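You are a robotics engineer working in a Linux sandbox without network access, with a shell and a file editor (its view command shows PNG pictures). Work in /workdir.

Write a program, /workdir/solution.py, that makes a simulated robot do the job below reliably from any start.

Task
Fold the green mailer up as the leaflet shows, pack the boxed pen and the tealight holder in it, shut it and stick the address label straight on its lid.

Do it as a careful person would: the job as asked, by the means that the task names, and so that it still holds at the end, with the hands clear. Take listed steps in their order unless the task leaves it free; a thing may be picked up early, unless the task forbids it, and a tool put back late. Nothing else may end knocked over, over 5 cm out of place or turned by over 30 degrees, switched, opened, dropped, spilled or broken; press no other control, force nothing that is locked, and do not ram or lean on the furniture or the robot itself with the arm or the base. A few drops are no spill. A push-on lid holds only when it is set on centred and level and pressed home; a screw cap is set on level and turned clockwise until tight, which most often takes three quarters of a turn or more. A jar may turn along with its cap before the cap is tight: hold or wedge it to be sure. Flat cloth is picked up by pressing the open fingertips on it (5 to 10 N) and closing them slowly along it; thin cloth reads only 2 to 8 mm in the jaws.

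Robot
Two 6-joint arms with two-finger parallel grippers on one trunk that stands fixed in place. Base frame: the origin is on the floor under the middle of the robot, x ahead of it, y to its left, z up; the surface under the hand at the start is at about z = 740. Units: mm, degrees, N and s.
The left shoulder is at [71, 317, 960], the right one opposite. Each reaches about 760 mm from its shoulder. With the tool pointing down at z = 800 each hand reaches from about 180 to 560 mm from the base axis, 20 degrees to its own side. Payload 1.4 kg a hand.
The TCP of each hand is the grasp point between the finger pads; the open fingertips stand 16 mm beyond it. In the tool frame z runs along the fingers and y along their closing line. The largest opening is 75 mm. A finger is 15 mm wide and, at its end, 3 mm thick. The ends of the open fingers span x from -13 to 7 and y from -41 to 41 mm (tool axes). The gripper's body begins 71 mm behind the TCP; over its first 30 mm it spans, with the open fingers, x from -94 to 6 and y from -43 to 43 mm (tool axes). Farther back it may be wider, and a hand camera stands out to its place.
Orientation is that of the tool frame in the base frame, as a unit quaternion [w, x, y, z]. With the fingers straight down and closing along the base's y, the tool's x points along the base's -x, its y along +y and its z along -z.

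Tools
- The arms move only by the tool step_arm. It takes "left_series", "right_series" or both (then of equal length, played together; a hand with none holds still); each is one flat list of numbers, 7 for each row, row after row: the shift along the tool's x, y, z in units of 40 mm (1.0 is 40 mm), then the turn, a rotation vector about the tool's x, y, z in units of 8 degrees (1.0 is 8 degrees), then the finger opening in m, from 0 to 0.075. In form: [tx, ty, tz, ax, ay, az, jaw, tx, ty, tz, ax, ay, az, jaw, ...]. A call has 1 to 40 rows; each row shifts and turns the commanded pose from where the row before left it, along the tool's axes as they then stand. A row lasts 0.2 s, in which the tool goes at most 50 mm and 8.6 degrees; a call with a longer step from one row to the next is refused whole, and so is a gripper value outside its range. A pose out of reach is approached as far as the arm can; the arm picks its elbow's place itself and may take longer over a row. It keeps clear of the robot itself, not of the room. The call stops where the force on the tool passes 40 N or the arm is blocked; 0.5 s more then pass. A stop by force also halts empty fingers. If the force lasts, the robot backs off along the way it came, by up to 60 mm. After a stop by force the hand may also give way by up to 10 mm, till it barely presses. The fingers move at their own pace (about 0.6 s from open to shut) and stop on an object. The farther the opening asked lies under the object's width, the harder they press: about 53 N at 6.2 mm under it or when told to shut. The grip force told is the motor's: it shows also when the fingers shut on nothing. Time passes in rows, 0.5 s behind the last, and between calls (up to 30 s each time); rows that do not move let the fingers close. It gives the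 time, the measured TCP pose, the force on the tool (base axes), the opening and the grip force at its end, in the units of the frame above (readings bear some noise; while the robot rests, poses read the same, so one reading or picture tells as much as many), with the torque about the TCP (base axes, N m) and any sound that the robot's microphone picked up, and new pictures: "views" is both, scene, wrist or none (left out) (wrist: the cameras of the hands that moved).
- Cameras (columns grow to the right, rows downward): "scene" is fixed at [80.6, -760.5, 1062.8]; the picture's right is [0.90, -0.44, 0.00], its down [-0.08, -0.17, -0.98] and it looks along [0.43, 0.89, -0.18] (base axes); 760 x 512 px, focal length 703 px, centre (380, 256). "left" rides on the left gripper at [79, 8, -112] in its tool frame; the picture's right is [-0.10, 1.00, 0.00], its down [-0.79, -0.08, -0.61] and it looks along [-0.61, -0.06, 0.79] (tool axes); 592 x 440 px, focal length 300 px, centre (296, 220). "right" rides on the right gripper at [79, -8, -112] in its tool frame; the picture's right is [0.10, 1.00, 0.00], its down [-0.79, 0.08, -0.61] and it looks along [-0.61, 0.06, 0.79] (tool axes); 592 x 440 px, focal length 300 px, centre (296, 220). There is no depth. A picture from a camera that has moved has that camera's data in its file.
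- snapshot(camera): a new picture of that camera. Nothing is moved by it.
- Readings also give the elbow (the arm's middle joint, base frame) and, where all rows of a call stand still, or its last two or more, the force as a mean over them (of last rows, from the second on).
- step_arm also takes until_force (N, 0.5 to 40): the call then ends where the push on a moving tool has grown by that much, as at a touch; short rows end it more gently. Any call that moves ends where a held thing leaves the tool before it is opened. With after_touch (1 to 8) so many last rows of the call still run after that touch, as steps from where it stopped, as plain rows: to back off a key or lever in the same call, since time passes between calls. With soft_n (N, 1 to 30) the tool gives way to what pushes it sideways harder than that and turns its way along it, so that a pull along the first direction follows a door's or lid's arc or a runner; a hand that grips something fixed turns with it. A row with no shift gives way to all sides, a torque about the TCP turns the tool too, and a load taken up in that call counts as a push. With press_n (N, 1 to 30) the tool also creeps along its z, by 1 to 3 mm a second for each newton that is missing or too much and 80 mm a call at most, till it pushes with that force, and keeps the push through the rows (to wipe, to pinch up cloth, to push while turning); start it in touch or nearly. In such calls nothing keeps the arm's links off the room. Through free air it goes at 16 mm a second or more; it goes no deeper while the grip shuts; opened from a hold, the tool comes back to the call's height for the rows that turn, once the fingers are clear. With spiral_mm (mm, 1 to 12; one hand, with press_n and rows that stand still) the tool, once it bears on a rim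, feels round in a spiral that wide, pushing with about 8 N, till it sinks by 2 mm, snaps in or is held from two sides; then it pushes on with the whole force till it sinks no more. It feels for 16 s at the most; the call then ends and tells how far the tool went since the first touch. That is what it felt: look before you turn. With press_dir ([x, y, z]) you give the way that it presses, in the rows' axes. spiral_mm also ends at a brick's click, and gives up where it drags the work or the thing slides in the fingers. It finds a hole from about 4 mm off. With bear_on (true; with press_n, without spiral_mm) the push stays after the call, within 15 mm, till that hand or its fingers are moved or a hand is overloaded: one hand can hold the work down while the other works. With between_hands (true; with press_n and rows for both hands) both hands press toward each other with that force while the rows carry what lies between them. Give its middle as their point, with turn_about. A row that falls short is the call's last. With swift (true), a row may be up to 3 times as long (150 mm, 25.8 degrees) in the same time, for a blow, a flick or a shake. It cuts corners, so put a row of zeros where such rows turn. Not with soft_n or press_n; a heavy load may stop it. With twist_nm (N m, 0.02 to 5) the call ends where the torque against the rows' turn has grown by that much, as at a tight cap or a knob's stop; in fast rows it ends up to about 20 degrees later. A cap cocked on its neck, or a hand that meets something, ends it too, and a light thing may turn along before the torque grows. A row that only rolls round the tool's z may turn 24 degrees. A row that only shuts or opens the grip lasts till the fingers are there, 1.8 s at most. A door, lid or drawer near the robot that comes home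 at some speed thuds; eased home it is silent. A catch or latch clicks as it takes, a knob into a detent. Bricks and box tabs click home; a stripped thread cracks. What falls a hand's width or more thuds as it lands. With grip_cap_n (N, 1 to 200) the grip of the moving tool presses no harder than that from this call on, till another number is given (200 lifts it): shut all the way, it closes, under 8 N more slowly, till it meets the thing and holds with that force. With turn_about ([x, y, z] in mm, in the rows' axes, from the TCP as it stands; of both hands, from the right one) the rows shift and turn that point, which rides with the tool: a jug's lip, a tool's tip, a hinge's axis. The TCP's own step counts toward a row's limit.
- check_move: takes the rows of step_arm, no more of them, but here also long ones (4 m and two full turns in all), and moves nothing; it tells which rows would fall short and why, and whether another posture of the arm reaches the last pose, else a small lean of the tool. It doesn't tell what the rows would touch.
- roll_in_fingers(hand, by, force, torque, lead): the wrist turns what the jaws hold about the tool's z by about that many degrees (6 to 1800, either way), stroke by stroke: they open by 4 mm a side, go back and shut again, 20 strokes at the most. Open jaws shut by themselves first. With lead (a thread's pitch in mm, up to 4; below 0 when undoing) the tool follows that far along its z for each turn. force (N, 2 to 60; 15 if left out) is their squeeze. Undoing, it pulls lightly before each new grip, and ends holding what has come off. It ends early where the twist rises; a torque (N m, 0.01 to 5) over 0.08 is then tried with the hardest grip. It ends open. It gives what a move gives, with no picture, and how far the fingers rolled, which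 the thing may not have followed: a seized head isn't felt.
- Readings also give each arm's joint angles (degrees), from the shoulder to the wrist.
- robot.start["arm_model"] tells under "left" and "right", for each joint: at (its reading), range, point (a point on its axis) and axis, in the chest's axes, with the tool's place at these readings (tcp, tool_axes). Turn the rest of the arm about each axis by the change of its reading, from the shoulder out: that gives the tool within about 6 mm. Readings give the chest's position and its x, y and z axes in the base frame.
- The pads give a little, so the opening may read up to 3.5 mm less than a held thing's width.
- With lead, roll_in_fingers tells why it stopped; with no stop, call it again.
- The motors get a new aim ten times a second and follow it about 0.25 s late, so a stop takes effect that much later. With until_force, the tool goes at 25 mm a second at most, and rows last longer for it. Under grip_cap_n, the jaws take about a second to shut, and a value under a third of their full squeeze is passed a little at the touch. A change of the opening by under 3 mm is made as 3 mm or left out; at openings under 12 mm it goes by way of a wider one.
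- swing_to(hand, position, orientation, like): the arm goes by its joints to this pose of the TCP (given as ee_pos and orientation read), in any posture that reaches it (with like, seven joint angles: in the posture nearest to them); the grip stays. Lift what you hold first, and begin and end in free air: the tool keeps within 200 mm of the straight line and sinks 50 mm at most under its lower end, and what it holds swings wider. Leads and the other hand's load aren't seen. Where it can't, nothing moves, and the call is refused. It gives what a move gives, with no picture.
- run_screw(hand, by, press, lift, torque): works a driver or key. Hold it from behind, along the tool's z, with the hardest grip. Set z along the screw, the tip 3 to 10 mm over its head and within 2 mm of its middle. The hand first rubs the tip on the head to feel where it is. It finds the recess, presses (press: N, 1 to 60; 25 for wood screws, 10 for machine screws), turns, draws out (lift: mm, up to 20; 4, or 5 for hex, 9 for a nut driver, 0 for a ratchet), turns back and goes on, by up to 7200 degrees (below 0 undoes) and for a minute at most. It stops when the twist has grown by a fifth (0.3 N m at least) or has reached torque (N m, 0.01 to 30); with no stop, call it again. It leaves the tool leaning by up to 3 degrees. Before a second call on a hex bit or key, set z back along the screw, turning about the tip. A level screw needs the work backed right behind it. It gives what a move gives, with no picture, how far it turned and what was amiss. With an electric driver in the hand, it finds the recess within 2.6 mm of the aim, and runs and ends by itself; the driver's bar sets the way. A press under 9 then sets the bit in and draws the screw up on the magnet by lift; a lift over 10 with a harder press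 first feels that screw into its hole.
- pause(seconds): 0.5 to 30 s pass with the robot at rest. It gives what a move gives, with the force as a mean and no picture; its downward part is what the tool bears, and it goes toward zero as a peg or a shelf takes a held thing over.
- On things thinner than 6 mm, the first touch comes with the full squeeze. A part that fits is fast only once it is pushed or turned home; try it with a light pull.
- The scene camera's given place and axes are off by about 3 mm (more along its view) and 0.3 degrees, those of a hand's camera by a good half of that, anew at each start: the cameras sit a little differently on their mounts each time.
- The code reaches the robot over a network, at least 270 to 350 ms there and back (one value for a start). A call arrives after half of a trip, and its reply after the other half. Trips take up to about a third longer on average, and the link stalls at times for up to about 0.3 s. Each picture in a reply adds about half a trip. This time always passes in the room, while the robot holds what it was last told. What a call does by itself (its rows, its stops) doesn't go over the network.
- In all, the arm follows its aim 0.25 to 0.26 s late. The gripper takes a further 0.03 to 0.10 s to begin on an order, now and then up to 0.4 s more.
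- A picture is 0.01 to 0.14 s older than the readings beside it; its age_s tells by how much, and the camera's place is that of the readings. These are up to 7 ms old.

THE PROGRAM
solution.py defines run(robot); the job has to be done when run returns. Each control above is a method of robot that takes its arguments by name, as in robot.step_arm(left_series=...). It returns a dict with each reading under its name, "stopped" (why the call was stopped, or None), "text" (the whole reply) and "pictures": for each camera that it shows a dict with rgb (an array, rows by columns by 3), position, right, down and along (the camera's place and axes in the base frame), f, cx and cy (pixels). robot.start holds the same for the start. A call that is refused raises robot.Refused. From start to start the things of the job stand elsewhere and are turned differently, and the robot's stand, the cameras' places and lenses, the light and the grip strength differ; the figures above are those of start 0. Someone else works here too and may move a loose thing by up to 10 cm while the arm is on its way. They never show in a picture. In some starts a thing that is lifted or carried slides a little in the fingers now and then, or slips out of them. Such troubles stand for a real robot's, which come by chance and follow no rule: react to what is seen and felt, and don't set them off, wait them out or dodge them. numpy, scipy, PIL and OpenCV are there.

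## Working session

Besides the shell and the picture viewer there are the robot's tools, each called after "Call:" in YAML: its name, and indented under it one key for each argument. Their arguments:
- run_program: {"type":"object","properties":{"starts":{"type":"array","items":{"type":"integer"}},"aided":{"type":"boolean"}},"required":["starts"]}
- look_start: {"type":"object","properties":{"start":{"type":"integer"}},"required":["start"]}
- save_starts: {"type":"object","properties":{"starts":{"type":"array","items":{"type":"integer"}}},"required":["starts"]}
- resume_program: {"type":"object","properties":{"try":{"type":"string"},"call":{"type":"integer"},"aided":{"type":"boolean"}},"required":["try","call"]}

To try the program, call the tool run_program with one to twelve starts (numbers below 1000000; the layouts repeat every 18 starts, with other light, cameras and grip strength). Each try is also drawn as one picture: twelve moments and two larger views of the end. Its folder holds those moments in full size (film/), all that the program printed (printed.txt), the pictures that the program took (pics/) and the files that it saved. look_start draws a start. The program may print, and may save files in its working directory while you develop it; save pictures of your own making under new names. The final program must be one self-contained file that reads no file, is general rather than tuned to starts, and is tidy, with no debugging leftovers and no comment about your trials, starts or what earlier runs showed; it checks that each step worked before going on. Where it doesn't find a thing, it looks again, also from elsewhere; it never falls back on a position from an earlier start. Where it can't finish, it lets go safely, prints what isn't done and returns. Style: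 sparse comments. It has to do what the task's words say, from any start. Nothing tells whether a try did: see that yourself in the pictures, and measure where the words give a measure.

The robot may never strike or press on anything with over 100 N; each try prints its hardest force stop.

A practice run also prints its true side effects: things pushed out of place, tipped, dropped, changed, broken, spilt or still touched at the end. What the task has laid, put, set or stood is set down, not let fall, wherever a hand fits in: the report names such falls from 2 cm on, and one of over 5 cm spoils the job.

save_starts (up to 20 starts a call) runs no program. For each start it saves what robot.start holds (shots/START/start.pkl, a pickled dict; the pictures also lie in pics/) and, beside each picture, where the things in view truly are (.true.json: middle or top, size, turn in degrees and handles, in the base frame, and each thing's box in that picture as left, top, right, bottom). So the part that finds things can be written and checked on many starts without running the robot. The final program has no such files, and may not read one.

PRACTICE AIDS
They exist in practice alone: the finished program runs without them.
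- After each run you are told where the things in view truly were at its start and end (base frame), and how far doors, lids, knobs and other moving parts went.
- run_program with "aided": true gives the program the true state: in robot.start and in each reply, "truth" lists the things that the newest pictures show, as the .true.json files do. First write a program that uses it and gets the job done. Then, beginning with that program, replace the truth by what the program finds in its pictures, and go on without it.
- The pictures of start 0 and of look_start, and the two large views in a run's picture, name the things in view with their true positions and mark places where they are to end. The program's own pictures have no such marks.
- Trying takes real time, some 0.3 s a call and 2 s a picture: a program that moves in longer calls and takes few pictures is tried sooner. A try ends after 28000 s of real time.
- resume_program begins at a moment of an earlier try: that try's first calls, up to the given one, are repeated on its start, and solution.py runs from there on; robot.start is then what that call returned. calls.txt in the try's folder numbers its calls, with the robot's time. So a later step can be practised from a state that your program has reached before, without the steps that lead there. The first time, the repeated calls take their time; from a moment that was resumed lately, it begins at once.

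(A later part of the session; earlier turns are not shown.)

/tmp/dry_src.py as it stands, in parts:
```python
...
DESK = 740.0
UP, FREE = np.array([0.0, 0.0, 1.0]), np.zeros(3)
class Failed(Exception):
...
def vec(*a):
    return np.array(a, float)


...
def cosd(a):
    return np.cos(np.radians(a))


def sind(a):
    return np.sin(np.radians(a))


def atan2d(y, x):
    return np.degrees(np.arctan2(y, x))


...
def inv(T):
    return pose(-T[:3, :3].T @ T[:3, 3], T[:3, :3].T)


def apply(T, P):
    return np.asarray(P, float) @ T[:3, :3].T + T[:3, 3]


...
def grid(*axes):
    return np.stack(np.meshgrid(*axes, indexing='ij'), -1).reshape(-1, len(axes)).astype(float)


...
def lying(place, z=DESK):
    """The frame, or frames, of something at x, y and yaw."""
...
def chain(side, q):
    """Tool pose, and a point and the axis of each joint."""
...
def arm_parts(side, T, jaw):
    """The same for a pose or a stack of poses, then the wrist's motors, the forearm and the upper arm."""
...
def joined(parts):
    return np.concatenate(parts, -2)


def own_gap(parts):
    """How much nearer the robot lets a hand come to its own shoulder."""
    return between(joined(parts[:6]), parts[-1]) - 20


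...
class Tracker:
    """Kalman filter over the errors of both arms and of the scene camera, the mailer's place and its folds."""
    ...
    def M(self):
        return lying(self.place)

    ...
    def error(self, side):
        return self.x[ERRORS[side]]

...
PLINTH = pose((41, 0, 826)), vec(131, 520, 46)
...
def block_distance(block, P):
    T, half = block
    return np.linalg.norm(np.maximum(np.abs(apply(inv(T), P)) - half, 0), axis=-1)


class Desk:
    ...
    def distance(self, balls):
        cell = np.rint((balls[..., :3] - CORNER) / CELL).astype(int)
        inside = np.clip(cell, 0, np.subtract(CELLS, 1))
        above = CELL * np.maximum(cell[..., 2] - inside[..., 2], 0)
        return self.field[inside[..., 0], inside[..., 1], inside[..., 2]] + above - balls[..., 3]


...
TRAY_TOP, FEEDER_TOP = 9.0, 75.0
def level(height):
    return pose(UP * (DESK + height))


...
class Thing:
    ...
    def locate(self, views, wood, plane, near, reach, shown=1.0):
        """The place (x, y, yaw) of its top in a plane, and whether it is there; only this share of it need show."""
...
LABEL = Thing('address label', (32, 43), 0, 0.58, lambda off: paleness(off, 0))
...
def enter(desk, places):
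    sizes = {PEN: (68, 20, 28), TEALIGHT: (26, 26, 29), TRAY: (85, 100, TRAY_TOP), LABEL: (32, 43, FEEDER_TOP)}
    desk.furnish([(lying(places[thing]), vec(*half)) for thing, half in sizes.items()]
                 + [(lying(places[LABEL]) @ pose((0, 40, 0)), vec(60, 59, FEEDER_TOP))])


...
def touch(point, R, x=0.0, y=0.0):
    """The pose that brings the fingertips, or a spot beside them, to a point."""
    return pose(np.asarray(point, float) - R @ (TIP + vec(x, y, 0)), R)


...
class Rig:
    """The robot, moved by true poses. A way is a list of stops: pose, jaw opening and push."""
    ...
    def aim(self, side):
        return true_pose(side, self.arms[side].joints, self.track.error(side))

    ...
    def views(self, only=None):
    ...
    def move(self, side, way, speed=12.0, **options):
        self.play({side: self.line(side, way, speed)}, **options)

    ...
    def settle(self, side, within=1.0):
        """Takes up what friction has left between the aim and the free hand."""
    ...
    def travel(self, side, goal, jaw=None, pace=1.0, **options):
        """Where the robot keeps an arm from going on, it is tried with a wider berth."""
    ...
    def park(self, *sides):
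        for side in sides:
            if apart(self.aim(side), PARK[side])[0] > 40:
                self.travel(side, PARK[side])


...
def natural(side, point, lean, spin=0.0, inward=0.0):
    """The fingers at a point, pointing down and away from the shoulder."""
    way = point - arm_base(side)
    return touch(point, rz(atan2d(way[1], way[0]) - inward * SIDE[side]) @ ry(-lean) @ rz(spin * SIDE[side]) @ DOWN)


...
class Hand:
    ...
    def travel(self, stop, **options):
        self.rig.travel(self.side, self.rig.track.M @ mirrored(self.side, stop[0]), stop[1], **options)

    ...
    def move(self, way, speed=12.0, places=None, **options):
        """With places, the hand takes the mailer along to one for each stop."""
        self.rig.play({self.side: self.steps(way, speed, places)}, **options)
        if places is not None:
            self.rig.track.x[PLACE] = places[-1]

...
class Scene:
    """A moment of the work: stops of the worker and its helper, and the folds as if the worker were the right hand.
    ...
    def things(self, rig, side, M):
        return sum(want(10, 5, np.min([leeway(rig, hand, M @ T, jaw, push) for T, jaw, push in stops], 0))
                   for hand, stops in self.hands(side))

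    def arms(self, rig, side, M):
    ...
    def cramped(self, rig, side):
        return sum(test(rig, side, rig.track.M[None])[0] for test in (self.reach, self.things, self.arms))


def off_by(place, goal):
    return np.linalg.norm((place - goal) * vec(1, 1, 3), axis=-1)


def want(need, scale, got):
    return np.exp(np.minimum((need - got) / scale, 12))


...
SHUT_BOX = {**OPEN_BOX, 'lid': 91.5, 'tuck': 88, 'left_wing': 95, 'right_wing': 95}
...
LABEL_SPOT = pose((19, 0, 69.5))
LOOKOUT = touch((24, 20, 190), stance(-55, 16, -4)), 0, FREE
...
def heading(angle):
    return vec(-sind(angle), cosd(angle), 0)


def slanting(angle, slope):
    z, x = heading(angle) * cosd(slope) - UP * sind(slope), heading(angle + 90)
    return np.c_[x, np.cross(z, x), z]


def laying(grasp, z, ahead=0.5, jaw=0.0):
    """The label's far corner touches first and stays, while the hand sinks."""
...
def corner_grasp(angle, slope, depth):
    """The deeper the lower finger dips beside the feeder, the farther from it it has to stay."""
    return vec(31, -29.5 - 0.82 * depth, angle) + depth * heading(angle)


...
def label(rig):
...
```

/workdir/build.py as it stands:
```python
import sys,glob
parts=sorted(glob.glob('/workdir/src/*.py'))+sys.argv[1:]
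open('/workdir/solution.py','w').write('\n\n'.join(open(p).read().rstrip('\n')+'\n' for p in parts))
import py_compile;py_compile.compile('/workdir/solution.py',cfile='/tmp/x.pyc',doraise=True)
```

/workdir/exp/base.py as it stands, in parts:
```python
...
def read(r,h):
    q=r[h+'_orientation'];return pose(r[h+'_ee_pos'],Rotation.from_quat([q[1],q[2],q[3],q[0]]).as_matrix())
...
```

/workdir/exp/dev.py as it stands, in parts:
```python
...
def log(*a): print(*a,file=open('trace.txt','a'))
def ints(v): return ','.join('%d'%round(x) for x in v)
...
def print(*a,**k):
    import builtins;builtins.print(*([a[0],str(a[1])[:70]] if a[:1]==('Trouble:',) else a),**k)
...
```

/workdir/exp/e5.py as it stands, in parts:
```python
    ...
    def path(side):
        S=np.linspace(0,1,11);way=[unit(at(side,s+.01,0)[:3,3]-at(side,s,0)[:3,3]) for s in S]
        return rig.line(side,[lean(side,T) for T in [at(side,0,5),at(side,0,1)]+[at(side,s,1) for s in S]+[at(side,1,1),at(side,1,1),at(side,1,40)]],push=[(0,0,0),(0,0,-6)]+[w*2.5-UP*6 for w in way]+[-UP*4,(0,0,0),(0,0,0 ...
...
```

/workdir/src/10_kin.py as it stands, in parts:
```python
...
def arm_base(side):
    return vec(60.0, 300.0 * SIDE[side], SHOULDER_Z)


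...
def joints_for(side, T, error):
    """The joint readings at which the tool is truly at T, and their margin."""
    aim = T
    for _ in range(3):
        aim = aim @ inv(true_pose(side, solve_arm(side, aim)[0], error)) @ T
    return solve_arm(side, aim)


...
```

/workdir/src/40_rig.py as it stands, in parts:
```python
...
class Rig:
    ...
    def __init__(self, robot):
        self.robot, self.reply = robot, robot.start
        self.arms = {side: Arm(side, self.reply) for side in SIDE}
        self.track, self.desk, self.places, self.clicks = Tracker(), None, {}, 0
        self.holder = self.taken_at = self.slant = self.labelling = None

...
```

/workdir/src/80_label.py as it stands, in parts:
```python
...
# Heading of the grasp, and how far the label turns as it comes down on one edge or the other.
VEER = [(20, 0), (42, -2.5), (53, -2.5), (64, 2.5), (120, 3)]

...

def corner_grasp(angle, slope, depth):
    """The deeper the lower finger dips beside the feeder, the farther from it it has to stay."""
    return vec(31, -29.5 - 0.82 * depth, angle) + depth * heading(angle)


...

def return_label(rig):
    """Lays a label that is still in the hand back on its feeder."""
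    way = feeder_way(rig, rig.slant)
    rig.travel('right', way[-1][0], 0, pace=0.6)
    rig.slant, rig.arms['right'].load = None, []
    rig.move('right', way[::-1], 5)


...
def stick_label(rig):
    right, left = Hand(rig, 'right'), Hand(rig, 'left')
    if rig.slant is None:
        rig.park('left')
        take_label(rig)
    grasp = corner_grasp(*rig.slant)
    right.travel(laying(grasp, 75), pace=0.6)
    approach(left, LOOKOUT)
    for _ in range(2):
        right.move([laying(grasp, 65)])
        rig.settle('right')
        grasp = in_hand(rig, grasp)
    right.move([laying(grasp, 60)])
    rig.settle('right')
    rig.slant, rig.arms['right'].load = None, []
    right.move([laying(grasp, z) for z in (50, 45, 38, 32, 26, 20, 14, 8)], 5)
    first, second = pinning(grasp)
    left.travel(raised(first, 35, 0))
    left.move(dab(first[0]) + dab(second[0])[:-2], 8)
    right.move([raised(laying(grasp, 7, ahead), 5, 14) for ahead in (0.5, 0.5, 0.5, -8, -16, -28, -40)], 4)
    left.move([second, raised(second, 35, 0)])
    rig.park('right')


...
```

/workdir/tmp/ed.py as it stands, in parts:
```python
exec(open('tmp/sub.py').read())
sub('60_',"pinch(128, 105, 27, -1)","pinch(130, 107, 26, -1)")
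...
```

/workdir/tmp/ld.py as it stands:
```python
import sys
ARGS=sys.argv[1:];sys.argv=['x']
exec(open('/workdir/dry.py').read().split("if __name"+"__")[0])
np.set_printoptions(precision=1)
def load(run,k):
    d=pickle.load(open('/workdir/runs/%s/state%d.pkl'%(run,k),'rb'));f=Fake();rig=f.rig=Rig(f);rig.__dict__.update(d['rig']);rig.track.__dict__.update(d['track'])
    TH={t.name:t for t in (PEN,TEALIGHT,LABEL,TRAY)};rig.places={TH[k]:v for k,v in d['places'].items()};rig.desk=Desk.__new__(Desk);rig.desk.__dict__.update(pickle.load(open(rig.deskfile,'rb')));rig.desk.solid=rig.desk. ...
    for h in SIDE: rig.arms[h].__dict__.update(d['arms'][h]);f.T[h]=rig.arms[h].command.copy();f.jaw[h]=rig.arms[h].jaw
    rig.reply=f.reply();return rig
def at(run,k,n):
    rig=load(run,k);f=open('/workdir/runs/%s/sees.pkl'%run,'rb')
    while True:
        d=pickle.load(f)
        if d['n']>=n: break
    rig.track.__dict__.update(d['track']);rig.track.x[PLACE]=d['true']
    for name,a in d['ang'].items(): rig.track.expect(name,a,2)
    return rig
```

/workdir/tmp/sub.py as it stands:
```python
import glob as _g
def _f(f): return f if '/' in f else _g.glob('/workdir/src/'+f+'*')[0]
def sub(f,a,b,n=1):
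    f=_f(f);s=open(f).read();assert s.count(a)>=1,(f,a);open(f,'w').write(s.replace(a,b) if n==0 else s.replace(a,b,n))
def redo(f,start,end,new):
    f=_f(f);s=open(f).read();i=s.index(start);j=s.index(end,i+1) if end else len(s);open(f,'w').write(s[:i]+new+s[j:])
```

```bash
cd /workdir && for s in 106_start209 106_start229; do echo == $s; grep -B14 -A3 "has not got the ear" runs/$s/trace.txt | cut -c1-170; done; grep -h TROUBLE runs/10[2356]_start*/trace.txt | sed 's/@[0-9]* //; s/:[0-9]*//g' | sort | uniq -c | sort -rn | cut -c1-170
```

```text
== 106_start209
51 approach:1378 L e 0,0,0 F 2,0,0 g50 dM 0,0,0 
   see approach:1379 0.2s err [-0.3  0.1  0.3]
52 take_ear:1630 L e 40,4,21 F 3,2,-2 g50 dM 0,0,0 
53 take_ear:1631 L e 13,-1,-12 F 5,2,0 g50 dM 0,0,0 
54 take_ear:1632 L e 1,0,0 F 4,1,-1 g50 dM 0,0,0 
   see take_ear:1633 0.5s err [-0.5  0.2  0.3]
55 approach:1378 L e 0,-1,-2 F -1,-1,0 g29 dM 0,0,0 
   see approach:1379 0.3s err [-0.6  0.3  0.3]
56 take_ear:1636 L e 1,0,0 F -3,-1,1 g29 dM 1,0,0 
57 take_ear:1638 L e 0,1,1 F -3,-1,2 g29 dM 1,0,0 
58 take_ear:1639 L e 4,3,4 F -1,-1,-2 g29 dM 1,0,0 
59 take_ear:1640 L e -1,0,-1 F 0,-1,1 g0 dM 1,0,0 
60 take_ear:1643 R e -2,1,1 F 1,3,-2 g0 dM 1,0,0 
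61 park:1124 R e 0,1,3 F 0,2,0 g0 dM 1,0,0 
TROUBLE @61 the left hand has not got the ear raise_back:1670 turn_wall:1655 take_ear:1645 check_hold:1184
62 let_go:1055 L e 0,-1,-1 F 1,2,-2 g25 dM 1,0,0 
63 park:1124 L e -1,-3,-1 F 2,0,-4 g25 dM 1,0,0 
64 review:1390 L e 2,0,2 F 1,0,0 g0 dM 1,0,0 
== 106_start229
   see approach:1379 0.3s err [-0.1  0.4  0.7]
51 take_ear:1630 L e 1,1,4 F -9,-1,0 g50 dM 0,0,-1 Lbe=2
52 take_ear:1631 L e 12,0,-9 F -10,-1,1 g50 dM 0,0,-1 
53 take_ear:1632 L e 0,0,1 F 5,1,-2 g50 dM 0,0,-1 
   see take_ear:1633 0.4s err [-0.2  0.3  0.6]
54 approach:1378 L e -1,-1,1 F -1,-1,2 g30 dM 0,0,-1 
   see approach:1379 0.3s err [-0.3  0.2  0.7]
55 take_ear:1636 L e 1,0,1 F -1,-1,3 g30 dM 0,0,-1 
56 settle:1064 L e 1,0,0 F -1,1,0 g30 dM 0,0,-1 
57 take_ear:1638 L e -1,2,-1 F -2,-1,1 g30 dM 0,0,-1 Lbe=0
58 take_ear:1639 L e 4,2,4 F -1,0,2 g30 dM 0,0,-1 Lbe=2
59 take_ear:1640 L e -1,0,-1 F 0,-1,1 g0 dM 0,0,-1 
60 take_ear:1643 R e 0,0,-1 F 0,-1,-1 g0 dM 0,0,-1 
61 park:1124 R e 0,1,0 F 1,2,1 g0 dM 0,0,-1 
TROUBLE @61 the left hand has not got the ear raise_back:1670 turn_wall:1655 take_ear:1645 check_hold:1184
62 let_go:1055 L e -1,-1,-1 F 2,1,-5 g25 dM 0,0,-1 
63 park:1124 L e 1,1,1 F 0,-2,-1 g25 dM 0,0,-1 
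64 review:1390 L e 1,-2,0 F -2,-1,-3 g0 dM 0,0,-1 
      4 TROUBLE the right wall does not roll over second_side roll_side
      4 TROUBLE a move fell short label stick_label take_label move
      3 TROUBLE the tabs of the right wall did not click home second_side latch
      3 TROUBLE a move fell short raise_front turn_wall take_ear move
      2 TROUBLE the tealight holder is not in the box <lambda> pack
      2 TROUBLE the left hand has not got the ear raise_back turn_wall take_ear check_hold
      2 TROUBLE stopped in row 15 (left hand) the force on the tool passed  label move play
      2 TROUBLE a move fell short raise_back let_go move play
      1 TROUBLE the tabs of the left wall did not click home first_side latch
      1 TROUBLE stopped in row 5 (left hand) the held thing left the tool;  pack_pen pack take move
      1 TROUBLE stopped in row 5 (left hand) the held thing left the tool;  <lambda> pack take move
      1 TROUBLE stopped in row 22 (left hand) the force on the tool passed  label move play
      1 TROUBLE stopped in row 2 (right hand) the force on the tool passed  second_side latch move play
```

```bash
cd /workdir && cat > tmp/dabm.py <<'E'
exec(open('/workdir/tmp/ld.py').read())
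import glob,os
for d in sorted(glob.glob('/workdir/runs/10[356]_start*')):
    if not os.path.exists(d+'/state8.pkl'): continue
    run=os.path.basename(d);rig=load(run,8)
    pts=apply(rig.track.M@LABEL_SPOT,grid([-23,0,23],[35,12,-12,-35],[0]))
    out=[]
    for lean in (8,16,24,32):
        J=[joints_for('left',natural('left',p,lean,70),rig.track.error('left')) for p in pts]
        out.append('%d:%.0f'%(lean,min(j[1] for j in J)))
        if lean==16: q=J[1][0]
    st='STOP' if 'label' in ' '.join(l for l in open(d+'/trace.txt') if 'TROUBLE' in l and 'force' in l) else ''
    print(run,ints(rig.track.place) if 0 else np.round(rig.track.place),'r %.0f'%np.linalg.norm((pts[1]-arm_base('left'))[:2]),*out,np.round(q),st)
E
python3 tmp/dabm.py; grep -n "def solve_arm" -A42 src/10_kin.py
```

```text
103_start126 [418.  43. -82.] r 446 8:25 16:42 24:52 32:46 [-29.  33.  99.  31.  -2.  65.] 
103_start127 [415.  20. -84.] r 458 8:11 16:29 24:47 32:53 [-31.  39.  90.  39.  -0.  63.] 
103_start131 [429.  45. -80.] r 454 8:13 16:30 24:48 32:52 [-27.  38.  91.  38.  -2.  65.] 
103_start133 [399. -10. -88.] r 465 8:16 16:34 24:52 32:50 [-36.  36.  94.  33.  -2.  64.] 
103_start134 [423.  43. -82.] r 451 8:20 16:38 24:50 32:48 [-29.  35.  96.  31.  -1.  67.] 
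103_start136 [413.  17. -85.] r 459 8:9 16:26 24:44 32:52 [-32.  40.  88.  39.   1.  66.] 
103_start137 [366. -40. -95.] r 464 8:14 16:32 24:49 32:52 [-41.  37.  92.  35.  -2.  65.] 
103_start138 [379. -23. -93.] r 460 8:17 16:35 24:51 32:50 [-39.  36.  94.  35.  -1.  66.] 
103_start139 [373. -42. -96.] r 470 8:15 16:33 24:51 32:51 [-42.  36.  93.  31.   0.  63.] 
103_start140 [438.  32. -81.] r 470 8:8 16:25 24:43 32:54 [-29.  40.  88.  39.  -0.  63.] STOP
103_start141 [410.  18. -86.] r 456 8:18 16:36 24:51 32:50 [-32.  36.  95.  35.  -0.  67.] 
105_start198 [420.  45. -83.] r 447 8:25 16:42 24:52 32:46 [-28.  33.  99.  30.  -2.  65.] 
105_start199 [414.  21. -84.] r 456 8:10 16:28 24:46 32:54 [-30.  39.  89.  39.  -0.  63.] 
105_start200 [414.  41. -79.] r 444 8:25 16:43 24:50 32:46 [-29.  32. 100.  29.  -4.  67.] 
105_start201 [417.   2. -88.] r 471 8:11 16:29 24:46 32:53 [-32.  39.  90.  38.  -2.  63.] 
105_start202 [426.  39. -81.] r 455 8:26 16:43 24:50 32:46 [-29.  32. 100.  28.  -2.  68.] 
105_start203 [425.  44. -82.] r 452 8:16 16:34 24:52 32:50 [-27.  37.  94.  37.  -3.  64.] 
105_start204 [398.  -6. -89.] r 461 8:14 16:31 24:49 32:52 [-36.  37.  92.  36.  -1.  65.] 
105_start205 [394. -12. -89.] r 463 8:17 16:34 24:52 32:50 [-36.  36.  94.  33.  -2.  64.] 
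105_start206 [422.  41. -82.] r 452 8:23 16:40 24:50 32:47 [-29.  33.  98.  31.  -1.  67.] 
105_start208 [413.  24. -85.] r 454 8:9 16:27 24:45 32:52 [-31.  39.  89.  39.   1.  65.] 
105_start213 [444.  51. -80.] r 463 8:13 16:31 24:49 32:51 [-26.  38.  91.  36.  -0.  66.] 
105_start214 [420.  44. -82.] r 448 8:20 16:37 24:55 32:49 [-28.  35.  96.  34.  -3.  59.] 
106_start207 [420.  44. -80.] r 448 8:22 16:40 24:54 32:47 [-28.  34.  98.  33.  -3.  63.] 
106_start209 [373. -41. -94.] r 469 8:13 16:30 24:48 32:52 [-40.  38.  91.  36.  -2.  65.] 
106_start210 [382. -23. -92.] r 462 8:15 16:33 24:51 32:51 [-37.  37.  93.  36.  -1.  65.] 
106_start211 [369. -41. -96.] r 467 8:15 16:33 24:51 32:51 [-43.  36.  93.  31.  -0.  62.] 
106_start212 [418.  -3. -84.] r 474 8:7 16:25 24:42 32:54 [-34.  40.  87.  39.  -0.  63.] STOP
106_start215 [421.  15. -86.] r 466 8:19 16:37 24:54 32:49 [-31.  35.  96.  31.  -4.  64.] 
106_start224 [420.  41. -82.] r 449 8:23 16:41 24:50 32:47 [-29.  33.  98.  31.  -1.  67.] STOP
106_start226 [425.  29. -83.] r 460 8:9 16:27 24:45 32:52 [-29.  39.  89.  38.   1.  66.] 
106_start229 [380. -39. -94.] r 473 8:14 16:32 24:50 32:51 [-42.  36.  93.  31.   0.  63.] 
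106_start230 [418.   7. -87.] r 469 8:12 16:30 24:48 32:52 [-32.  38.  91.  37.  -1.  63.] 
106_start232 [428.  52. -83.] r 450 8:18 16:36 24:54 32:49 [-26.  36.  95.  35.  -3.  59.] 
106_start233 [420.  43. -81.] r 448 8:25 16:43 24:54 32:46 [-27.  33. 100.  30.  -4.  63.] 
30:def solve_arm(side, T):
31-    """Joint angles for tool poses, and the least margin (degrees or half millimetres) to any limit."""
32-    x, y, z = np.moveaxis(T[..., :3, 3] - T[..., :3, :3] @ WRIST_TO_TCP - arm_base(side), -1, 0)
33-    yaw, M = atan2d(y, x), np.moveaxis(T[..., :3, :3] @ DOWN, (-2, -1), (0, 1))
34-    ahead, beside = cosd(yaw) * M[0] + sind(yaw) * M[1], cosd(yaw) * M[1] - sind(yaw) * M[0]
35-    pitch, spin = atan2d(ahead[2], M[2, 2]), atan2d(beside[0], beside[1])
36-    roll = -np.degrees(np.arcsin(np.clip(beside[2], -1, 1)))
37-    r, h = np.hypot(x, y) - 20 + 74 * sind(pitch), z + 74 * cosd(pitch)
38-    d = np.hypot(r, h)
39-    bend = np.degrees(np.arccos(np.clip((d * d - UPPER ** 2 - FORE ** 2) / (2 * UPPER * FORE), -1, 1)))
40-    shoulder = atan2d(r, h) - atan2d(FORE * sind(bend), UPPER + FORE * cosd(bend))
41-    elbow = bend + FORE_BEND
42-    q = np.stack([yaw, shoulder, elbow, pitch + 180 - shoulder - elbow, roll, spin], -1)
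43-    slack = np.minimum(q - LIMITS[:, 0], LIMITS[:, 1] - q)
44-    slack[..., 2] = np.minimum(LIMITS[2, 1] - elbow, (UPPER + FORE - d) / 2 - 3)
45-    return q, slack.min(-1)
46-
47-
48-# Errors of the readings: joint offsets, give under gravity, tool offset, base offset.
49-ERROR_SPREAD = vec(2, 2, 2, 3, 2, 2, .001, .1, .15, .5, .6, .1, 4, 4, 4, .5, .5, .5, 9, 9, 6, .7, .7, .7)
50-
51-
52-def true_pose(side, q, error):
53-    T, points, axes = chain(side, q)
54-    masses = ((1, (points[1] + points[2]) / 2, 1.3), (2, (points[2] + points[3]) / 2, 1.0),
55-              (3, (points[3] + points[4]) / 2, 0.45), (4, points[4], 0.4), (5, apply(T, (-40, 0, -90)), 0.7))
56-    torque = np.zeros(6)
57-    for last, centre, mass in masses:
58-        lever = centre - points[:last + 1]
59-        torque[:last + 1] += (axes[:last + 1, 1] * lever[:, 0] - axes[:last + 1, 0] * lever[:, 1]) * mass * 0.00981
60-    base = pose(arm_base(side))
61-    mount = base @ pose(error[18:21], rot(error[21:24])) @ inv(base)
62-    return mount @ chain(side, q + error[:6] + error[6:12] * torque)[0] @ pose(error[12:15], rot(error[15:18]))
63-
64-
65-def joints_for(side, T, error):
66-    """The joint readings at which the tool is truly at T, and their margin."""
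67-    aim = T
68-    for _ in range(3):
69-        aim = aim @ inv(true_pose(side, solve_arm(side, aim)[0], error)) @ T
70-    return solve_arm(side, aim)
71-
72-
```

```bash
cd /workdir && cp -r src old/src_run106 && grep -n "LABEL\]" src/*.py | grep -v 80_label; grep -n "def lying" -A12 src/*.py; grep -n "def locate" -A32 src/36_things.py; grep -n "atan2d(.*\[1, 0\]" src/*.py; grep -n "def ramp" -A6 src/00_head.py src/*.py | head -8
```

```text
src/36_things.py:73:                 + [(lying(places[LABEL]) @ pose((0, 40, 0)), vec(60, 59, FEEDER_TOP))])
src/36_things.py:84:    ahead, behind = desk.distance(moved(lying(places[LABEL]), np.array([(0, -70, 20, 0), (0, 70, 20, 0)])))
src/36_things.py:85:    places[LABEL][2] += 180 * (ahead < behind)
src/40_rig.py:93:        return [plinth] + [moved(lying(self.places[LABEL]), feeder) for _ in range(LABEL in self.places)]
src/00_head.py:116:def lying(place, z=DESK):
src/00_head.py-117-    """The frame, or frames, of something at x, y and yaw."""
src/00_head.py-118-    x, y, yaw = np.moveaxis(np.asarray(place, float), -1, 0)
src/00_head.py-119-    T = np.zeros(x.shape + (4, 4)) + pose(UP * z)
src/00_head.py-120-    T[..., 0, 3], T[..., 1, 3], T[..., 1, 0], T[..., 0, 1] = x, y, sind(yaw), -sind(yaw)
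src/00_head.py-121-    T[..., 0, 0] = T[..., 1, 1] = cosd(yaw)
src/00_head.py-122-    return T
45:    def locate(self, views, wood, plane, near, reach, shown=1.0):
46-        """The place (x, y, yaw) of its top in a plane, and whether it is there; only this share of it need show."""
47-        images = [np.float32(self.likeness(tint(view.rgb) - wood[view.name])) for view in views]
48-        place, yaws = vec(*near[:2], 0), np.arange(-180, 0, 7.5)
49-        for reach, step in ((reach, 3.0), (6, 0.75)):
50-            span = np.arange(-1, 1, step / (reach + self.half.max() + 24)) * (reach + self.half.max() + 24)
51-            P = grid(place[0] + span, place[1] + span, [0])
52-            plan, best = plan_view(views, images, apply(plane, P)), 0.0
53-            if not self.round:
54-                plan = cv2.morphologyEx(plan, cv2.MORPH_CLOSE, np.ones((2 * int(7 / step) + 1,) * 2))
55-            for yaw in [0.0] if self.round else yaws:
56-                score = cv2.filter2D(plan, -1, self.template(yaw, step), borderType=cv2.BORDER_CONSTANT)
57-                if score.max() > best:
58-                    best, place = score.max(), vec(*P[score.argmax(), :2], yaw)
59-            yaws = place[2] + np.arange(-6, 6.1, 0.5)
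60-        return place, best > self.least * shown
61-
62-
63-PEN = Thing('boxed pen', (67.5, 20), 17, 0.38, lambda off: soft((-0.44 - off[..., 1]) / 0.16))
64-TEALIGHT = Thing('tealight holder', (18.5,), 20, 0.52,
65-                 lambda off: (paleness(off, -0.6) - soft(off[..., 0] / 0.1 + 0.2)) / 2)
66-LABEL = Thing('address label', (32, 43), 0, 0.58, lambda off: paleness(off, 0))
67-TRAY = Thing('tray', (81, 96), 0, 0.4, lambda off: soft((-0.06 - off[..., 0]) / 0.08) * soft((off[..., 0] + 0.62) / 0.1))
68-
69-
70-def enter(desk, places):
71-    sizes = {PEN: (68, 20, 28), TEALIGHT: (26, 26, 29), TRAY: (85, 100, TRAY_TOP), LABEL: (32, 43, FEEDER_TOP)}
72-    desk.furnish([(lying(places[thing]), vec(*half)) for thing, half in sizes.items()]
73-                 + [(lying(places[LABEL]) @ pose((0, 40, 0)), vec(60, 59, FEEDER_TOP))])
74-
75-
76-def stock(views, desk):
77-    """Finds the things, and enters them in the map of the desk."""
src/00_head.py:110:def ramp(x, table):
src/00_head.py-111-    """The row for x in a table whose first column rises."""
src/00_head.py-112-    table = np.array(table, float)
src/00_head.py-113-    return [np.interp(x, table[:, 0], column) for column in table.T[1:]]
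src/00_head.py-114-
src/00_head.py-115-
src/00_head.py-116-def lying(place, z=DESK):
--
```

```bash
cd /workdir && cat > /tmp/e.py <<'E'
exec(open('tmp/sub.py').read())
sub('00_','''    T[..., 0, 0] = T[..., 1, 1] = cosd(yaw)
    return T
''','''    T[..., 0, 0] = T[..., 1, 1] = cosd(yaw)
    return T


def place_of(T):
    return vec(*T[:2, 3], atan2d(T[1, 0], T[0, 0]))
''')
sub('40_',"self.track, self.desk, self.places, self.clicks = Tracker(), None, {}, 0","self.track, self.desk, self.places, self.clicks, self.strayed = Tracker(), None, {}, 0, np.zeros(3)")
sub('80_',"VEER = [(20, 0), (42, -2.5), (53, -2.5), (64, 2.5), (120, 3)]","""VEER = [(20, 0), (42, -2.5), (47, -2), (50, 0), (59, 0), (64, 2.5), (120, 3)]
# Headings near 55, at which either edge may come down first, are left out.
SLANTS = grid([22.5, 30, 37.5, 45, 52.5, 67.5, 75, 82.5, 90, 97.5, 105], [45, 50, 56, 62], [15, 9])""")
redo('80_','def corner_grasp','def return_label','''def corner_grasp(rig, slant):
    """The deeper the lower finger dips beside the feeder, the farther from it it has to stay."""
    (angle, _, dip), (_, drawn_in, turn) = slant, rig.strayed
    edge = max((-29.5 - 0.82 * dip - drawn_in - 31 * sind(turn)) / cosd(turn), -42)
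    return vec(31, edge, angle - turn) + max(dip, 13) * heading(angle - turn)


def feeder_way(rig, slant):
    """The lower finger goes under the label's free corner and lifts it: hover, way in, pinch, way up."""
    (*tips, angle), (_, slope, dip) = corner_grasp(rig, slant), slant
    F, R = lying(rig.places[LABEL], DESK + FEEDER_TOP) @ lying(rig.strayed, 0), slanting(angle, slope)
    under = vec(*tips, 0) - max(dip, 13) * heading(angle) + dip * R[:, 2]
    wide, before = (dip * sind(slope) + 9) / cosd(slope), under - 22 * heading(min(angle, 90 - rig.strayed[2]))
    points = [before + UP * 45, before, under]
    points += [vec(*tips, z) + ahead * heading(angle) for ahead, z in ((0, 3), (3, 15), (8, 38), (10, 93))]
    return [(F @ touch(point, R, 0, -jaw / 2), jaw, FREE) for point, jaw in zip(points, [wide] * 3 + [0] * 4)]


def plan_label(rig, tried):
    """The heading, slope and dip at which the right hand best takes the label and lays it on the lid."""
    def cost(slant):
        T, grasp = np.array([stop[0] for stop in feeder_way(rig, slant)])[[0, 1, 2, 6]], corner_grasp(rig, slant)
        joints, margins = zip(*(joints_for('right', P, rig.track.error('right')) for P in T))
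        read = arm_parts('right', np.array([chain('right', q)[0] for q in joints]), 35)
        balls = joined(read[:-1])
        body = min((block_distance(PLINTH, balls[..., :3]) - balls[..., 3]).min(), own_gap(read).min())
        room = rig.desk.distance(joined(arm_parts('right', T, 35)[2:-1])).min()
        at_box = Scene([laying(grasp + (0, 0, off), *at) for off in (-9, 9) for at in ((75,), (7, -40))],
                       [LOOKOUT], **SHUT_BOX)
        oddness = np.abs(slant - (55, 45, 15)) @ (1 / 50, 1 / 10, 1 / 3) + want(slant[0], 7, 95)
        return (want(12, 5, min(margins)) + want(12 + 6 * len(tried), 5, body) + want(5, 5, room)
                + at_box.cramped(rig, 'right') + oddness) * (1 + 3 * tried.count(tuple(slant)))

    return min(SLANTS, key=cost)


def on_feeder(rig, reach):
    """Looks for the label. If it lies otherwise, it has moved with the feeder, or on it in a pinch that failed."""
    feeder, strayed = lying(rig.places[LABEL]), lying(rig.strayed)
    before = place_of(feeder @ strayed)
    place, found = LABEL.locate(rig.views(), rig.desk.wood, level(FEEDER_TOP), before, reach)
    if found:
        place[2] = before[2] + (place[2] - before[2] + 90) % 180 - 90
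        if rig.slant is None:
            rig.places[LABEL] = place_of(lying(place) @ inv(strayed))
            enter(rig.desk, rig.places)
        elif off_by(place, before) > 15:
            rig.strayed = place_of(inv(feeder) @ lying(place))
        rig.slant, rig.arms['right'].load = None, []
    return found


def find_label(rig):
    above = natural('right', vec(*np.maximum(rig.places[LABEL][:2], (330, -500)), 980), 5)
    rig.travel('right', above, 75 * (rig.slant is None), views='both')
    return on_feeder(rig, 200 if rig.slant is None else 50)


def take_label(rig):
    """Pinches the label's free corner and peels it off the feeder."""
    blocked = []
    for _ in range(7):
        before, slant = rig.places[LABEL], plan_label(rig, blocked)
        rig.travel('right', *feeder_way(rig, slant)[0][:2], views='both')
        if not on_feeder(rig, 130):
            find_label(rig)
        elif np.linalg.norm(rig.places[LABEL] - before) < 12:
            way = feeder_way(rig, slant)
            try:
                rig.move('right', way[1:2])
                rig.settle('right')
                rig.move('right', way[2:3], 5)
            except FellShort:
                blocked.append(tuple(slant))
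                with contextlib.suppress(FellShort):
                    rig.move('right', [(way[0][0] @ inv(way[2][0]) @ rig.aim('right'), *way[0][1:])])
                continue
            rig.slant = slant
            rig.move('right', way[3:4] * 3 + way[4:], 4, views='wrist')
            if not on_feeder(rig, 40):
                rig.arms['right'].load = [grid([-50, 0], [0], [30, 60], [22])]
                return
    raise Failed('the label could not be taken from its feeder')


''')
sub('80_','''    if rig.slant is None:
        rig.park('left')
        take_label(rig)
    grasp = corner_grasp(*rig.slant)''','''    if rig.slant is None or find_label(rig):
        rig.park('left')
        take_label(rig)
    grasp = corner_grasp(rig, rig.slant)''')
E
python3 /tmp/e.py
cat > tmp/plab.py <<'E'
exec(open('/workdir/tmp/ld.py').read())
import glob,os
for d in sorted(glob.glob('/workdir/runs/10[56]_start*')):
    if not os.path.exists(d+'/state8.pkl'): continue
    run=os.path.basename(d);rig=load(run,8);s=int(run.split('start')[1])
    sl=plan_label(rig,[]);o=[run,'L%d'%(s%18),sl,corner_grasp(rig,sl)]
    if s==226:
        rig.strayed=vec(-21,7.5,-25);sl=plan_label(rig,[]);o+=['strayed',sl,corner_grasp(rig,sl),plan_label(rig,[tuple(sl)])]
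    print(*o)
E
python3 build.py exp/dev.py && python3 tmp/plab.py
```

```text
105_start198 L0 [52.5 45.  15. ] [ 19.1 -32.7  52.5]
105_start199 L1 [97.5 56.  15. ] [ 16.1 -43.8  97.5]
105_start200 L2 [52.5 45.  15. ] [ 19.1 -32.7  52.5]
105_start201 L3 [67.5 45.  15. ] [ 17.1 -36.1  67.5]
105_start202 L4 [52.5 50.  15. ] [ 19.1 -32.7  52.5]
105_start203 L5 [45. 45. 15.] [ 20.4 -31.2  45. ]
105_start204 L6 [22.5 45.  15. ] [ 25.3 -27.9  22.5]
105_start205 L7 [67.5 50.  15. ] [ 17.1 -36.1  67.5]
105_start206 L8 [97.5 62.   9. ] [ 18.1 -38.6  97.5]
105_start208 L10 [105.  62.   9.] [ 18.4 -40.2 105. ]
105_start213 L15 [82.5 50.  15. ] [ 16.1 -39.8  82.5]
105_start214 L16 [67.5 50.  15. ] [ 17.1 -36.1  67.5]
106_start207 L9 [45. 45. 15.] [ 20.4 -31.2  45. ]
106_start209 L11 [90. 62. 15.] [ 16.  -41.8  90. ]
106_start210 L12 [82.5 62.  15. ] [ 16.1 -39.8  82.5]
106_start211 L13 [90. 62. 15.] [ 16.  -41.8  90. ]
106_start212 L14 [22.5 45.  15. ] [ 25.3 -27.9  22.5]
106_start215 L17 [52.5 45.  15. ] [ 19.1 -32.7  52.5]
106_start224 L8 [97.5 62.   9. ] [ 18.1 -38.6  97.5]
106_start226 L10 [105.  62.   9.] [ 18.4 -40.2 105. ] strayed [82.5 45.  15. ] [ 16.7 -44.5 107.5] [82.5 45.   9. ]
106_start229 L13 [82.5 62.  15. ] [ 16.1 -39.8  82.5]
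106_start230 L14 [22.5 45.  15. ] [ 25.3 -27.9  22.5]
106_start232 L16 [52.5 50.  15. ] [ 19.1 -32.7  52.5]
106_start233 L17 [52.5 45.  15. ] [ 19.1 -32.7  52.5]
```

```bash
cd /workdir && cat > tmp/plab2.py <<'E'
exec(open('/workdir/tmp/ld.py').read())
rig=load('106_start226',8)
for strayed in ((0,0,0),(-21,7.5,-25)):
  rig.strayed=vec(*strayed)
  for slant in [(82.5,45,15),(82.5,62,9),(90,62,9),(97.5,62,15),(97.5,62,9),(105,62,15),(105,62,9),(105,68,9),(105,68,12),(112,62,12)]:
        slant=vec(*slant)
        T, grasp = np.array([stop[0] for stop in feeder_way(rig, slant)])[[0, 1, 2, 6]], corner_grasp(rig, slant)
        joints, margins = zip(*(joints_for('right', P, rig.track.error('right')) for P in T))
        read = arm_parts('right', np.array([chain('right', q)[0] for q in joints]), 35)
        balls = joined(read[:-1])
        body = (block_distance(PLINTH, balls[..., :3]) - balls[..., 3]).min(), own_gap(read).min()
        room = rig.desk.distance(joined(arm_parts('right', T, 35)[2:-1])).min()
        at_box = Scene([laying(grasp + (0, 0, off), *at) for off in (-9, 9) for at in ((75,), (7, -40))],[LOOKOUT], **SHUT_BOX)
        print(slant,'margin %.0f body %.0f %.0f room %.0f'%(min(margins),*body,room),'box',[round(float(t(rig,'right',rig.track.M[None])[0]),1) for t in (at_box.reach,at_box.things,at_box.arms)])
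E
python3 tmp/plab2.py; grep -n "def shut_scenes" -A16 src/75_shut.py
```

```text
[82.5 45.  15. ] margin 13 body -11 26 room -11 box [0.5, 0.0, 0.0]
[82.5 62.   9. ] margin 21 body -1 8 room 1 box [0.5, 0.0, 0.0]
[90. 62.  9.] margin 19 body -1 21 room 1 box [0.5, 0.0, 0.0]
[97.5 62.  15. ] margin 17 body -4 24 room -1 box [0.5, 0.0, 0.0]
[97.5 62.   9. ] margin 17 body -0 33 room 7 box [0.5, 0.0, 0.0]
[105.  62.  15.] margin 15 body -1 36 room 4 box [1.0, 0.0, 0.0]
[105.  62.   9.] margin 16 body 2 46 room 12 box [1.3, 0.0, 0.0]
[105.  68.   9.] margin 18 body 4 30 room 16 box [1.3, 0.0, 0.0]
[105.  68.  12.] margin 18 body 2 24 room 16 box [1.2, 0.0, 0.0]
[112.  62.  12.] margin 14 body 0 51 room 16 box [49.6, 0.0, 0.0]
[82.5 45.  15. ] margin 18 body -11 -7 room -11 box [2.9, 0.0, 0.0]
[82.5 62.   9. ] margin 24 body -0 -24 room 1 box [5.0, 0.0, 0.0]
[90. 62.  9.] margin 22 body 0 -12 room 7 box [1023.0, 0.0, 0.0]
[97.5 62.  15. ] margin 20 body 4 -10 room 10 box [6097.8, 0.1, 0.1]
[97.5 62.   9. ] margin 20 body 7 1 room 12 box [6428.1, 0.0, 0.0]
[105.  62.  15.] margin 18 body 10 2 room 16 box [22087.7, 0.0, 0.2]
[105.  62.   9.] margin 18 body 14 14 room 23 box [23005.7, 0.0, 0.2]
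[105.  68.   9.] margin 21 body 16 -1 room 26 box [23005.7, 0.0, 0.2]
[105.  68.  12.] margin 21 body 14 -7 room 21 box [22889.2, 0.0, 0.2]
[112.  62.  12.] margin 17 body 13 20 room 23 box [130370.3, 0.1, 1.0]
64:def shut_scenes():
65-    def hemming(keeper):
66-        return behind_wing(keeper) + [at_wing(keeper, *rows[-1]) for rows in HEM]
67-
68-    return [Scene(hemming(True), [round_wing(170), at_wing(False, 50, 2, 3)], **OPEN_BOX),
69-            Scene([at_wing(True, 48, 7, 8)], hemming(False), **OPEN_BOX),
70-            Scene(off_wing(True, 150, TUCKED)[::3], [at_tuck(0, 75, 0, 25), at_tuck(90, 75), at_tuck(120, 42)],
71-                  lid=AJAR, **OPEN_BOX),
72-            Scene((), [lowered(70), easing(91, 0, 75, 15), on_lid(90, 60), on_lid(90, 0, 20)], lid=70, **OPEN_BOX)]
73-
74-
75-def lid_angle(rig):
76-    return rig.track.angle('back') + rig.track.angle('lid') - OPEN_BOX['back']
77-
78-
79-def hem(hand, keeper, lid=0.0):
80-    """Folds a wing flat on the lid, so that it stays square to it afterwards."""
```

```bash
cd /workdir && cat src/55_move.py; grep -n "def close_lid" -A50 src/75_shut.py
```

```text
# ---------------------------------------------------------------- moving the mailer

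# The notch between an ear and a side flap takes a fingertip.
NOTCH = vec(149.7, 60.6, 0)
TIP_STANCES = grid([-5, 10, 25], [-60, 0, 60], [-40, 0, 40])


def nudging(rig, side, path, corner):
    """The cost, the arm's shape and the stops for a closed finger that goes along in one of the four notches."""
    spot, out, push = NOTCH * corner, corner + UP, -3 * UP
    options, fingers = [], joined(hand_parts(side, 0)[:2])[:, :3]
    for lean, spin, inward in TIP_STANCES:
        T = inv(path[4]) @ natural(side, apply(path[4], spot), lean, spin, inward)
        depth = (spot - apply(T, fingers)) * out
        bearing = depth[apply(T, fingers)[:, 2] < 5].max(0)
        wedge = (bearing - depth[fingers[:, 2] > 15].max(0)).max()
        poses = path @ shifted(T, out * bearing)
        parts = arm_parts(side, poses[::2], 0)
        # A fingertip that leans outward and slides outward on the desk digs in.
        outward = np.diff(np.linalg.norm(poses[:, :2, 3] - arm_base(side)[:2], axis=1)).clip(0).sum()
        card = card_distance(rig.track.frames(), moved(rig.track.M @ np.linalg.inv(path[::2]), joined(parts[2:])))
        cost = (want(14, 5, solve_arm(side, poses)[1].min()) + want(10, 5, leeway(rig, side, poses[::2], 0, push).min())
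                + want(10, 5, card.min()) + want(14, 5, poses[:, 0, 3].min() - rig.desk.edge)
                + wedge / 2 + abs(spin) / 200 + abs(inward) / 200 + outward * (lean + 5) / 400)
        options.append((cost, poses, joined(parts)))
    clear, ranked = path[:, :3, :3] @ corner, []
    for cost, T, balls in sorted(options, key=lambda option: option[0])[:6]:
        rubs = [FREE] + [1.8 * step / max(np.linalg.norm(step), 1) for step in np.diff(T[:, :3, 3], axis=0)]
        taking = [(shifted(T[0], 7 * clear[0] + UP * z), 0, f) for z, f in ((40, FREE), (4, FREE), (0, FREE), (0, push))]
        going = [(shifted(P, c), 0, push + rub) for P, c, rub in zip(T, clear, rubs)]
        leaving = [(shifted(T[-1], away * clear[-1] + UP * z), 0, f)
                   for away, z, f in ((0, 0, push), (4, 1, FREE), (9, 6, FREE), (9, 40, FREE))]
        ranked.append((cost, balls, (taking, going, leaving)))
    return ranked


def slide(rig, place):
    """Slides the flat blank to a place between a fingertip of each hand."""
    for _ in range(6):
        start = rig.track.place.copy()
        if off_by(start, place) < 18:
            return
        goal = detour(rig, place)
        goal = start + (goal - start) / (1 + abs(goal[2] - start[2]) // 50)
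        path, pairs = lying(np.linspace(start, goal, 9)), []
        for corner in grid([1, -1], [1, -1], [0]):
            pairs += itertools.product(*(nudging(rig, side, path, sign * corner) for side, sign in SIDE.items()))
        pair = min(pairs, key=lambda p: p[0][0] + p[1][0] + want(32, 7, between(p[0][1], p[1][1]).min()))
        ways = {side: option[2] for side, option in zip(SIDE, pair)}
        rig.park('right')
        for side in SIDE:
            rig.travel(side, ways[side][0][0][0], 0, views='both')
            see(rig)
        if off_by(rig.track.place, start) < 20:
            since = rig.track.M @ inv(path[0])
            for part, views in enumerate((None, None, 'both')):
                rig.play({side: rig.line(side, [(since @ T, jaw, push) for T, jaw, push in ways[side][part]], 8)
                          for side in SIDE}, views=views)
            rig.track.x[PLACE] += goal - start
            see(rig, slid=12)


def take_hold(hand, hold, least=1.0):
    """A hold gives three stops: before a wall, round it, and closed on it."""
    approach(hand, hold(hand)[0])
    way = hold(hand)
    hand.move(way[:2], 10)
    hand.move(way[2:] * 3, views='both')
    see(hand.rig, slid=4)
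    hand.check_hold('wall', least)


def carry(hand, goal):
    """Takes the mailer along in the hand that holds it."""
    rig = hand.rig
    if off_by(rig.track.place, goal) < 15:
        return
    for place in (detour(rig, goal, hand.side), goal, goal):
        places = np.linspace(rig.track.place, place, 5)[[0, 0, 1, 2, 3, 4, 4]]
        poses = lying(places) @ inv(rig.track.M) @ rig.aim(hand.side)
        rig.move(hand.side, [(shifted(T, UP * 3 * (0 < k < 6)), 0, FREE) for k, T in enumerate(poses)], 10, views='both')
        rig.track.x[PLACE] = place
        see(rig, slid=15)
        if off_by(rig.track.place, goal) < 15:
            return


def plan(rig, tasks, folds, carriers=(), then=()):
    """The best of these tasks (side, scenes), with an eye to the scenes that follow: its side, its place,
    and the best of the carriers (hold, hand) to take the mailer there."""
    plans = []
    for side, scenes in tasks:
        ways = [on_the_way(hold(hand)[::2], hand.side != side, **folds) for hold, hand in carriers]
        cost, goal, way = best_place(rig, side, scenes, ways or [on_the_way(**folds)])
        if then:
            cost += best_place(rig, side, then, origin=goal)[0]
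        plans.append((cost, side, goal, carriers and carriers[way]))
    return min(plans, key=lambda option: option[0])[1:]


def arrange(rig, tasks, folds, holds, then=()):
    """Carries the mailer to the best place for one of these tasks, and tells the task's side."""
    carriers = [(hold, Hand(rig, side)) for hold in holds for side in SIDE]
    side, goal, (hold, hand) = plan(rig, tasks, folds, carriers, then)
    if off_by(rig.track.place, goal) > 15:
        rig.park(hand.other.side)
        take_hold(hand, hold)
        carry(hand, goal)
        rig.grip(hand.side, 35)
        hand.move(hold(hand)[1::-1], views='both')
        see(rig, slid=6)
    return side
151:def close_lid(rig):
152-    if rig.track.angle('lid') < 68:
153-        keeper = Hand(rig, arrange(rig, [(side, shut_scenes()) for side in SIDE], OPEN_BOX, [side_hold]))
154-        tuck_in(keeper, keeper.other)
155-        rig.park(keeper.side)
156-        if rig.track.angle('lid') < 68:
157-            raise Failed('the tuck flap did not go in')
158-    hand = Hand(rig, max(SIDE, key=lambda side: apart(rig.aim(side), PARK[side])[0]))
159-    approach(hand, on_lid(rig.track.angle('lid'), 25))
160-    hand.press([on_lid(rig.track.angle('lid'), 3), on_lid(90, 0, 12), on_lid(92, 0, 20)], 30)
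161-    hand.move([on_lid(90), on_lid(90, 60)], views='both')
162-    see(rig, {'lid': 91}, 6, (hand.other.side,), 50, or_else=SPRUNG)
163-    if rig.track.angle('lid') < 84:
164-        raise Failed('the lid did not stay shut')
165-    rig.track.fix(SHUT_BOX)
```

```bash
cd /workdir && cat > /tmp/e.py <<'E'
exec(open('tmp/sub.py').read())
sub('80_',"+ at_box.cramped(rig, 'right') + oddness) * (1 + 3 * tried.count(tuple(slant)))","+ min(at_box.cramped(rig, 'right'), 40) + oddness) * (1 + 3 * blocked.count(tuple(slant)))")
sub('80_',"def plan_label(rig, tried):","def plan_label(rig, blocked):")
sub('80_',"6 * len(tried)","6 * len(blocked)")
E
python3 /tmp/e.py; cat > exp/dev2.py <<'E'
exec(open('/workdir/exp/dev.py').read())
_of=on_feeder
def on_feeder(rig,reach):
    r=_of(rig,reach);t=rig.robot.things['address label'];log('   on_feeder',r,rig.places[LABEL],rig.strayed,'true',t['centre'],t['yaw']);return r
_mv=Rig.move
def move(rig,side,way,speed=12.0,**o):
    import sys
    if sys._getframe(1).f_code.co_name=='take_label':
        if len(way)>3:
            _mv(rig,side,way[:3],speed,views='both');return _mv(rig,side,way[3:],speed,**o)
        o['views']='both'
    _mv(rig,side,way,speed,**o)
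Rig.move=move
E
python3 - <<'E'
s=open('/workdir/exp/dev2.py').read().replace("exec(open('/workdir/exp/dev.py').read())\n",open('/workdir/exp/dev.py').read())
open('/workdir/exp/dev3.py','w').write(s)
E
python3 build.py exp/dev3.py
```

```text
(no output)
```

Call:
resume_program:
  try: "106_start226"
  call: 315
  aided: true

```text
start 226: the program ran to its end; ended at 1150 s after 31 calls; force stops 0; side effects: none; picture: runs/107_start226/film.png
truly, at the start (base frame, mm): green mailer middle [293.0, -54.0, 741.0], turned -74.0 degrees; boxed pen middle [465.0, 404.0, 758.0], turned -6.0 degrees; green mailer inside top [296.0, -53.0, 743.0], turned -74.0 degrees; tealight holder middle [472.0, 312.0, 759.0], turned -8.0 degrees; address label middle [244.0, -358.0, 815.0], turned -105.0 degrees; green mailer left inner wall middle [235.0, 146.0, 741.0], turned to 0.0 degrees (shut 90.0, open 0.0); green mailer left wall top middle [245.0, 110.0, 741.0], turned to 0.0 degrees (shut 90.0, open 0.0); green mailer front wall middle [203.0, -80.0, 741.0], turned to 0.0 degrees (shut 90.0, open 0.0); green mailer left outer wall middle [256.0, 74.0, 741.0], turned to -0.0 degrees (shut 90.0, open 0.0); green mailer left back ear middle [348.0, 88.0, 741.0], turned to 0.0 degrees (shut 90.0, open 0.0); green mailer right front ear middle [237.0, -196.0, 741.0], turned to -0.0 degrees (shut 90.0, open 0.0); green mailer right outer wall middle [329.0, -182.0, 741.0], turned to -0.0 degrees (shut 90.0, open 0.0); green mailer back wall middle [383.0, -28.0, 741.0], turned to -0.0 degrees (shut 90.0, open 0.0); green mailer right wall top middle [340.0, -218.0, 741.0], turned to 0.0 degrees (shut 90.0, open 0.0); green mailer right back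 ear middle [415.0, -145.0, 741.0], turned to 0.0 degrees (shut 90.0, open 0.0); green mailer left lid wing middle [440.0, 105.0, 741.0], turned to 0.0 degrees (shut 90.0, open 0.0)
truly, at the end (base frame, mm): green mailer middle [425.0, 30.0, 741.0], turned -83.0 degrees; address label middle [434.0, 9.0, 810.0], turned -91.0 degrees; label feeder middle [283.0, -370.0, 777.0], turned -106.0 degrees; order board middle [458.0, 354.0, 744.0], turned -8.0 degrees; green mailer left wall top middle [413.0, 124.0, 811.0], turned to 80.8 degrees (shut 90.0, open 0.0); green mailer left outer wall middle [413.0, 128.0, 776.0], turned to 89.7 degrees (shut 90.0, open 0.0); green mailer left inner wall middle [414.0, 121.0, 778.0], turned to 98.5 degrees (shut 90.0, open 0.0); green mailer left lid wing middle [416.0, 111.0, 783.0], turned to 103.1 degrees (shut 90.0, open 0.0); green mailer right wall top middle [437.0, -64.0, 811.0], turned to 81.6 degrees (shut 90.0, open 0.0); green mailer right front ear middle [405.0, -68.0, 775.0], turned to 89.5 degrees (shut 90.0, open 0.0); green mailer right outer wall middle [438.0, -68.0, 776.0], turned to 89.7 degrees (shut 90.0, open 0.0); green mailer right inner wall middle [437.0, -61.0, 778.0], turned to 97.8 degrees (shut 90.0, open 0.0); green mailer lid middle [426.0, 30.0, 808.0], turned to 91.3 degrees (shut 90.0, open 0.0); green mailer front wall middle [366.0, 22.0, 776.0], turned to 89.3 degrees (shut 90.0, open 0.0); green mailer tuck flap middle [369.0, 23.0, 775.0], turned to 88.3 degrees (shut 90.0, open 0.0); green mailer back wall middle [483.0, 37.0, 776.0], turned to 91.0 degrees (shut 90.0, open 0.0)
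truly, parts that move: green mailer left inner wall turns from 90 (shut) to 0 (open) degrees: 0 at the start, 0 to 105.7 on the way, 98.5 at the end; green mailer left wall top turns from 90 (shut) to 0 (open) degrees: 0 at the start, 0 to 97.9 on the way, 80.8 at the end; green mailer front wall turns from 90 (shut) to 0 (open) degrees: 0 at the start, 0 to 156.3 on the way, 89.3 at the end; green mailer left outer wall turns from 90 (shut) to 0 (open) degrees: -0 at the start, -0 to 90.4 on the way, 89.7 at the end; green mailer left back ear turns from 90 (shut) to 0 (open) degrees: 0 at the start, -34.9 to 171.8 on the way, 89.5 at the end; green mailer right front ear turns from 90 (shut) to 0 (open) degrees: -0 at the start, -51.7 to 172 on the way, 89.5 at the end; green mailer right outer wall turns from 90 (shut) to 0 (open) degrees: -0 at the start, -0 to 90.4 on the way, 89.7 at the end; green mailer back wall turns from 90 (shut) to 0 (open) degrees: -0 at the start, -0 to 142.3 on the way, 91 at the end
Not done well: the label is 10 degrees askew
calls 345 346
```

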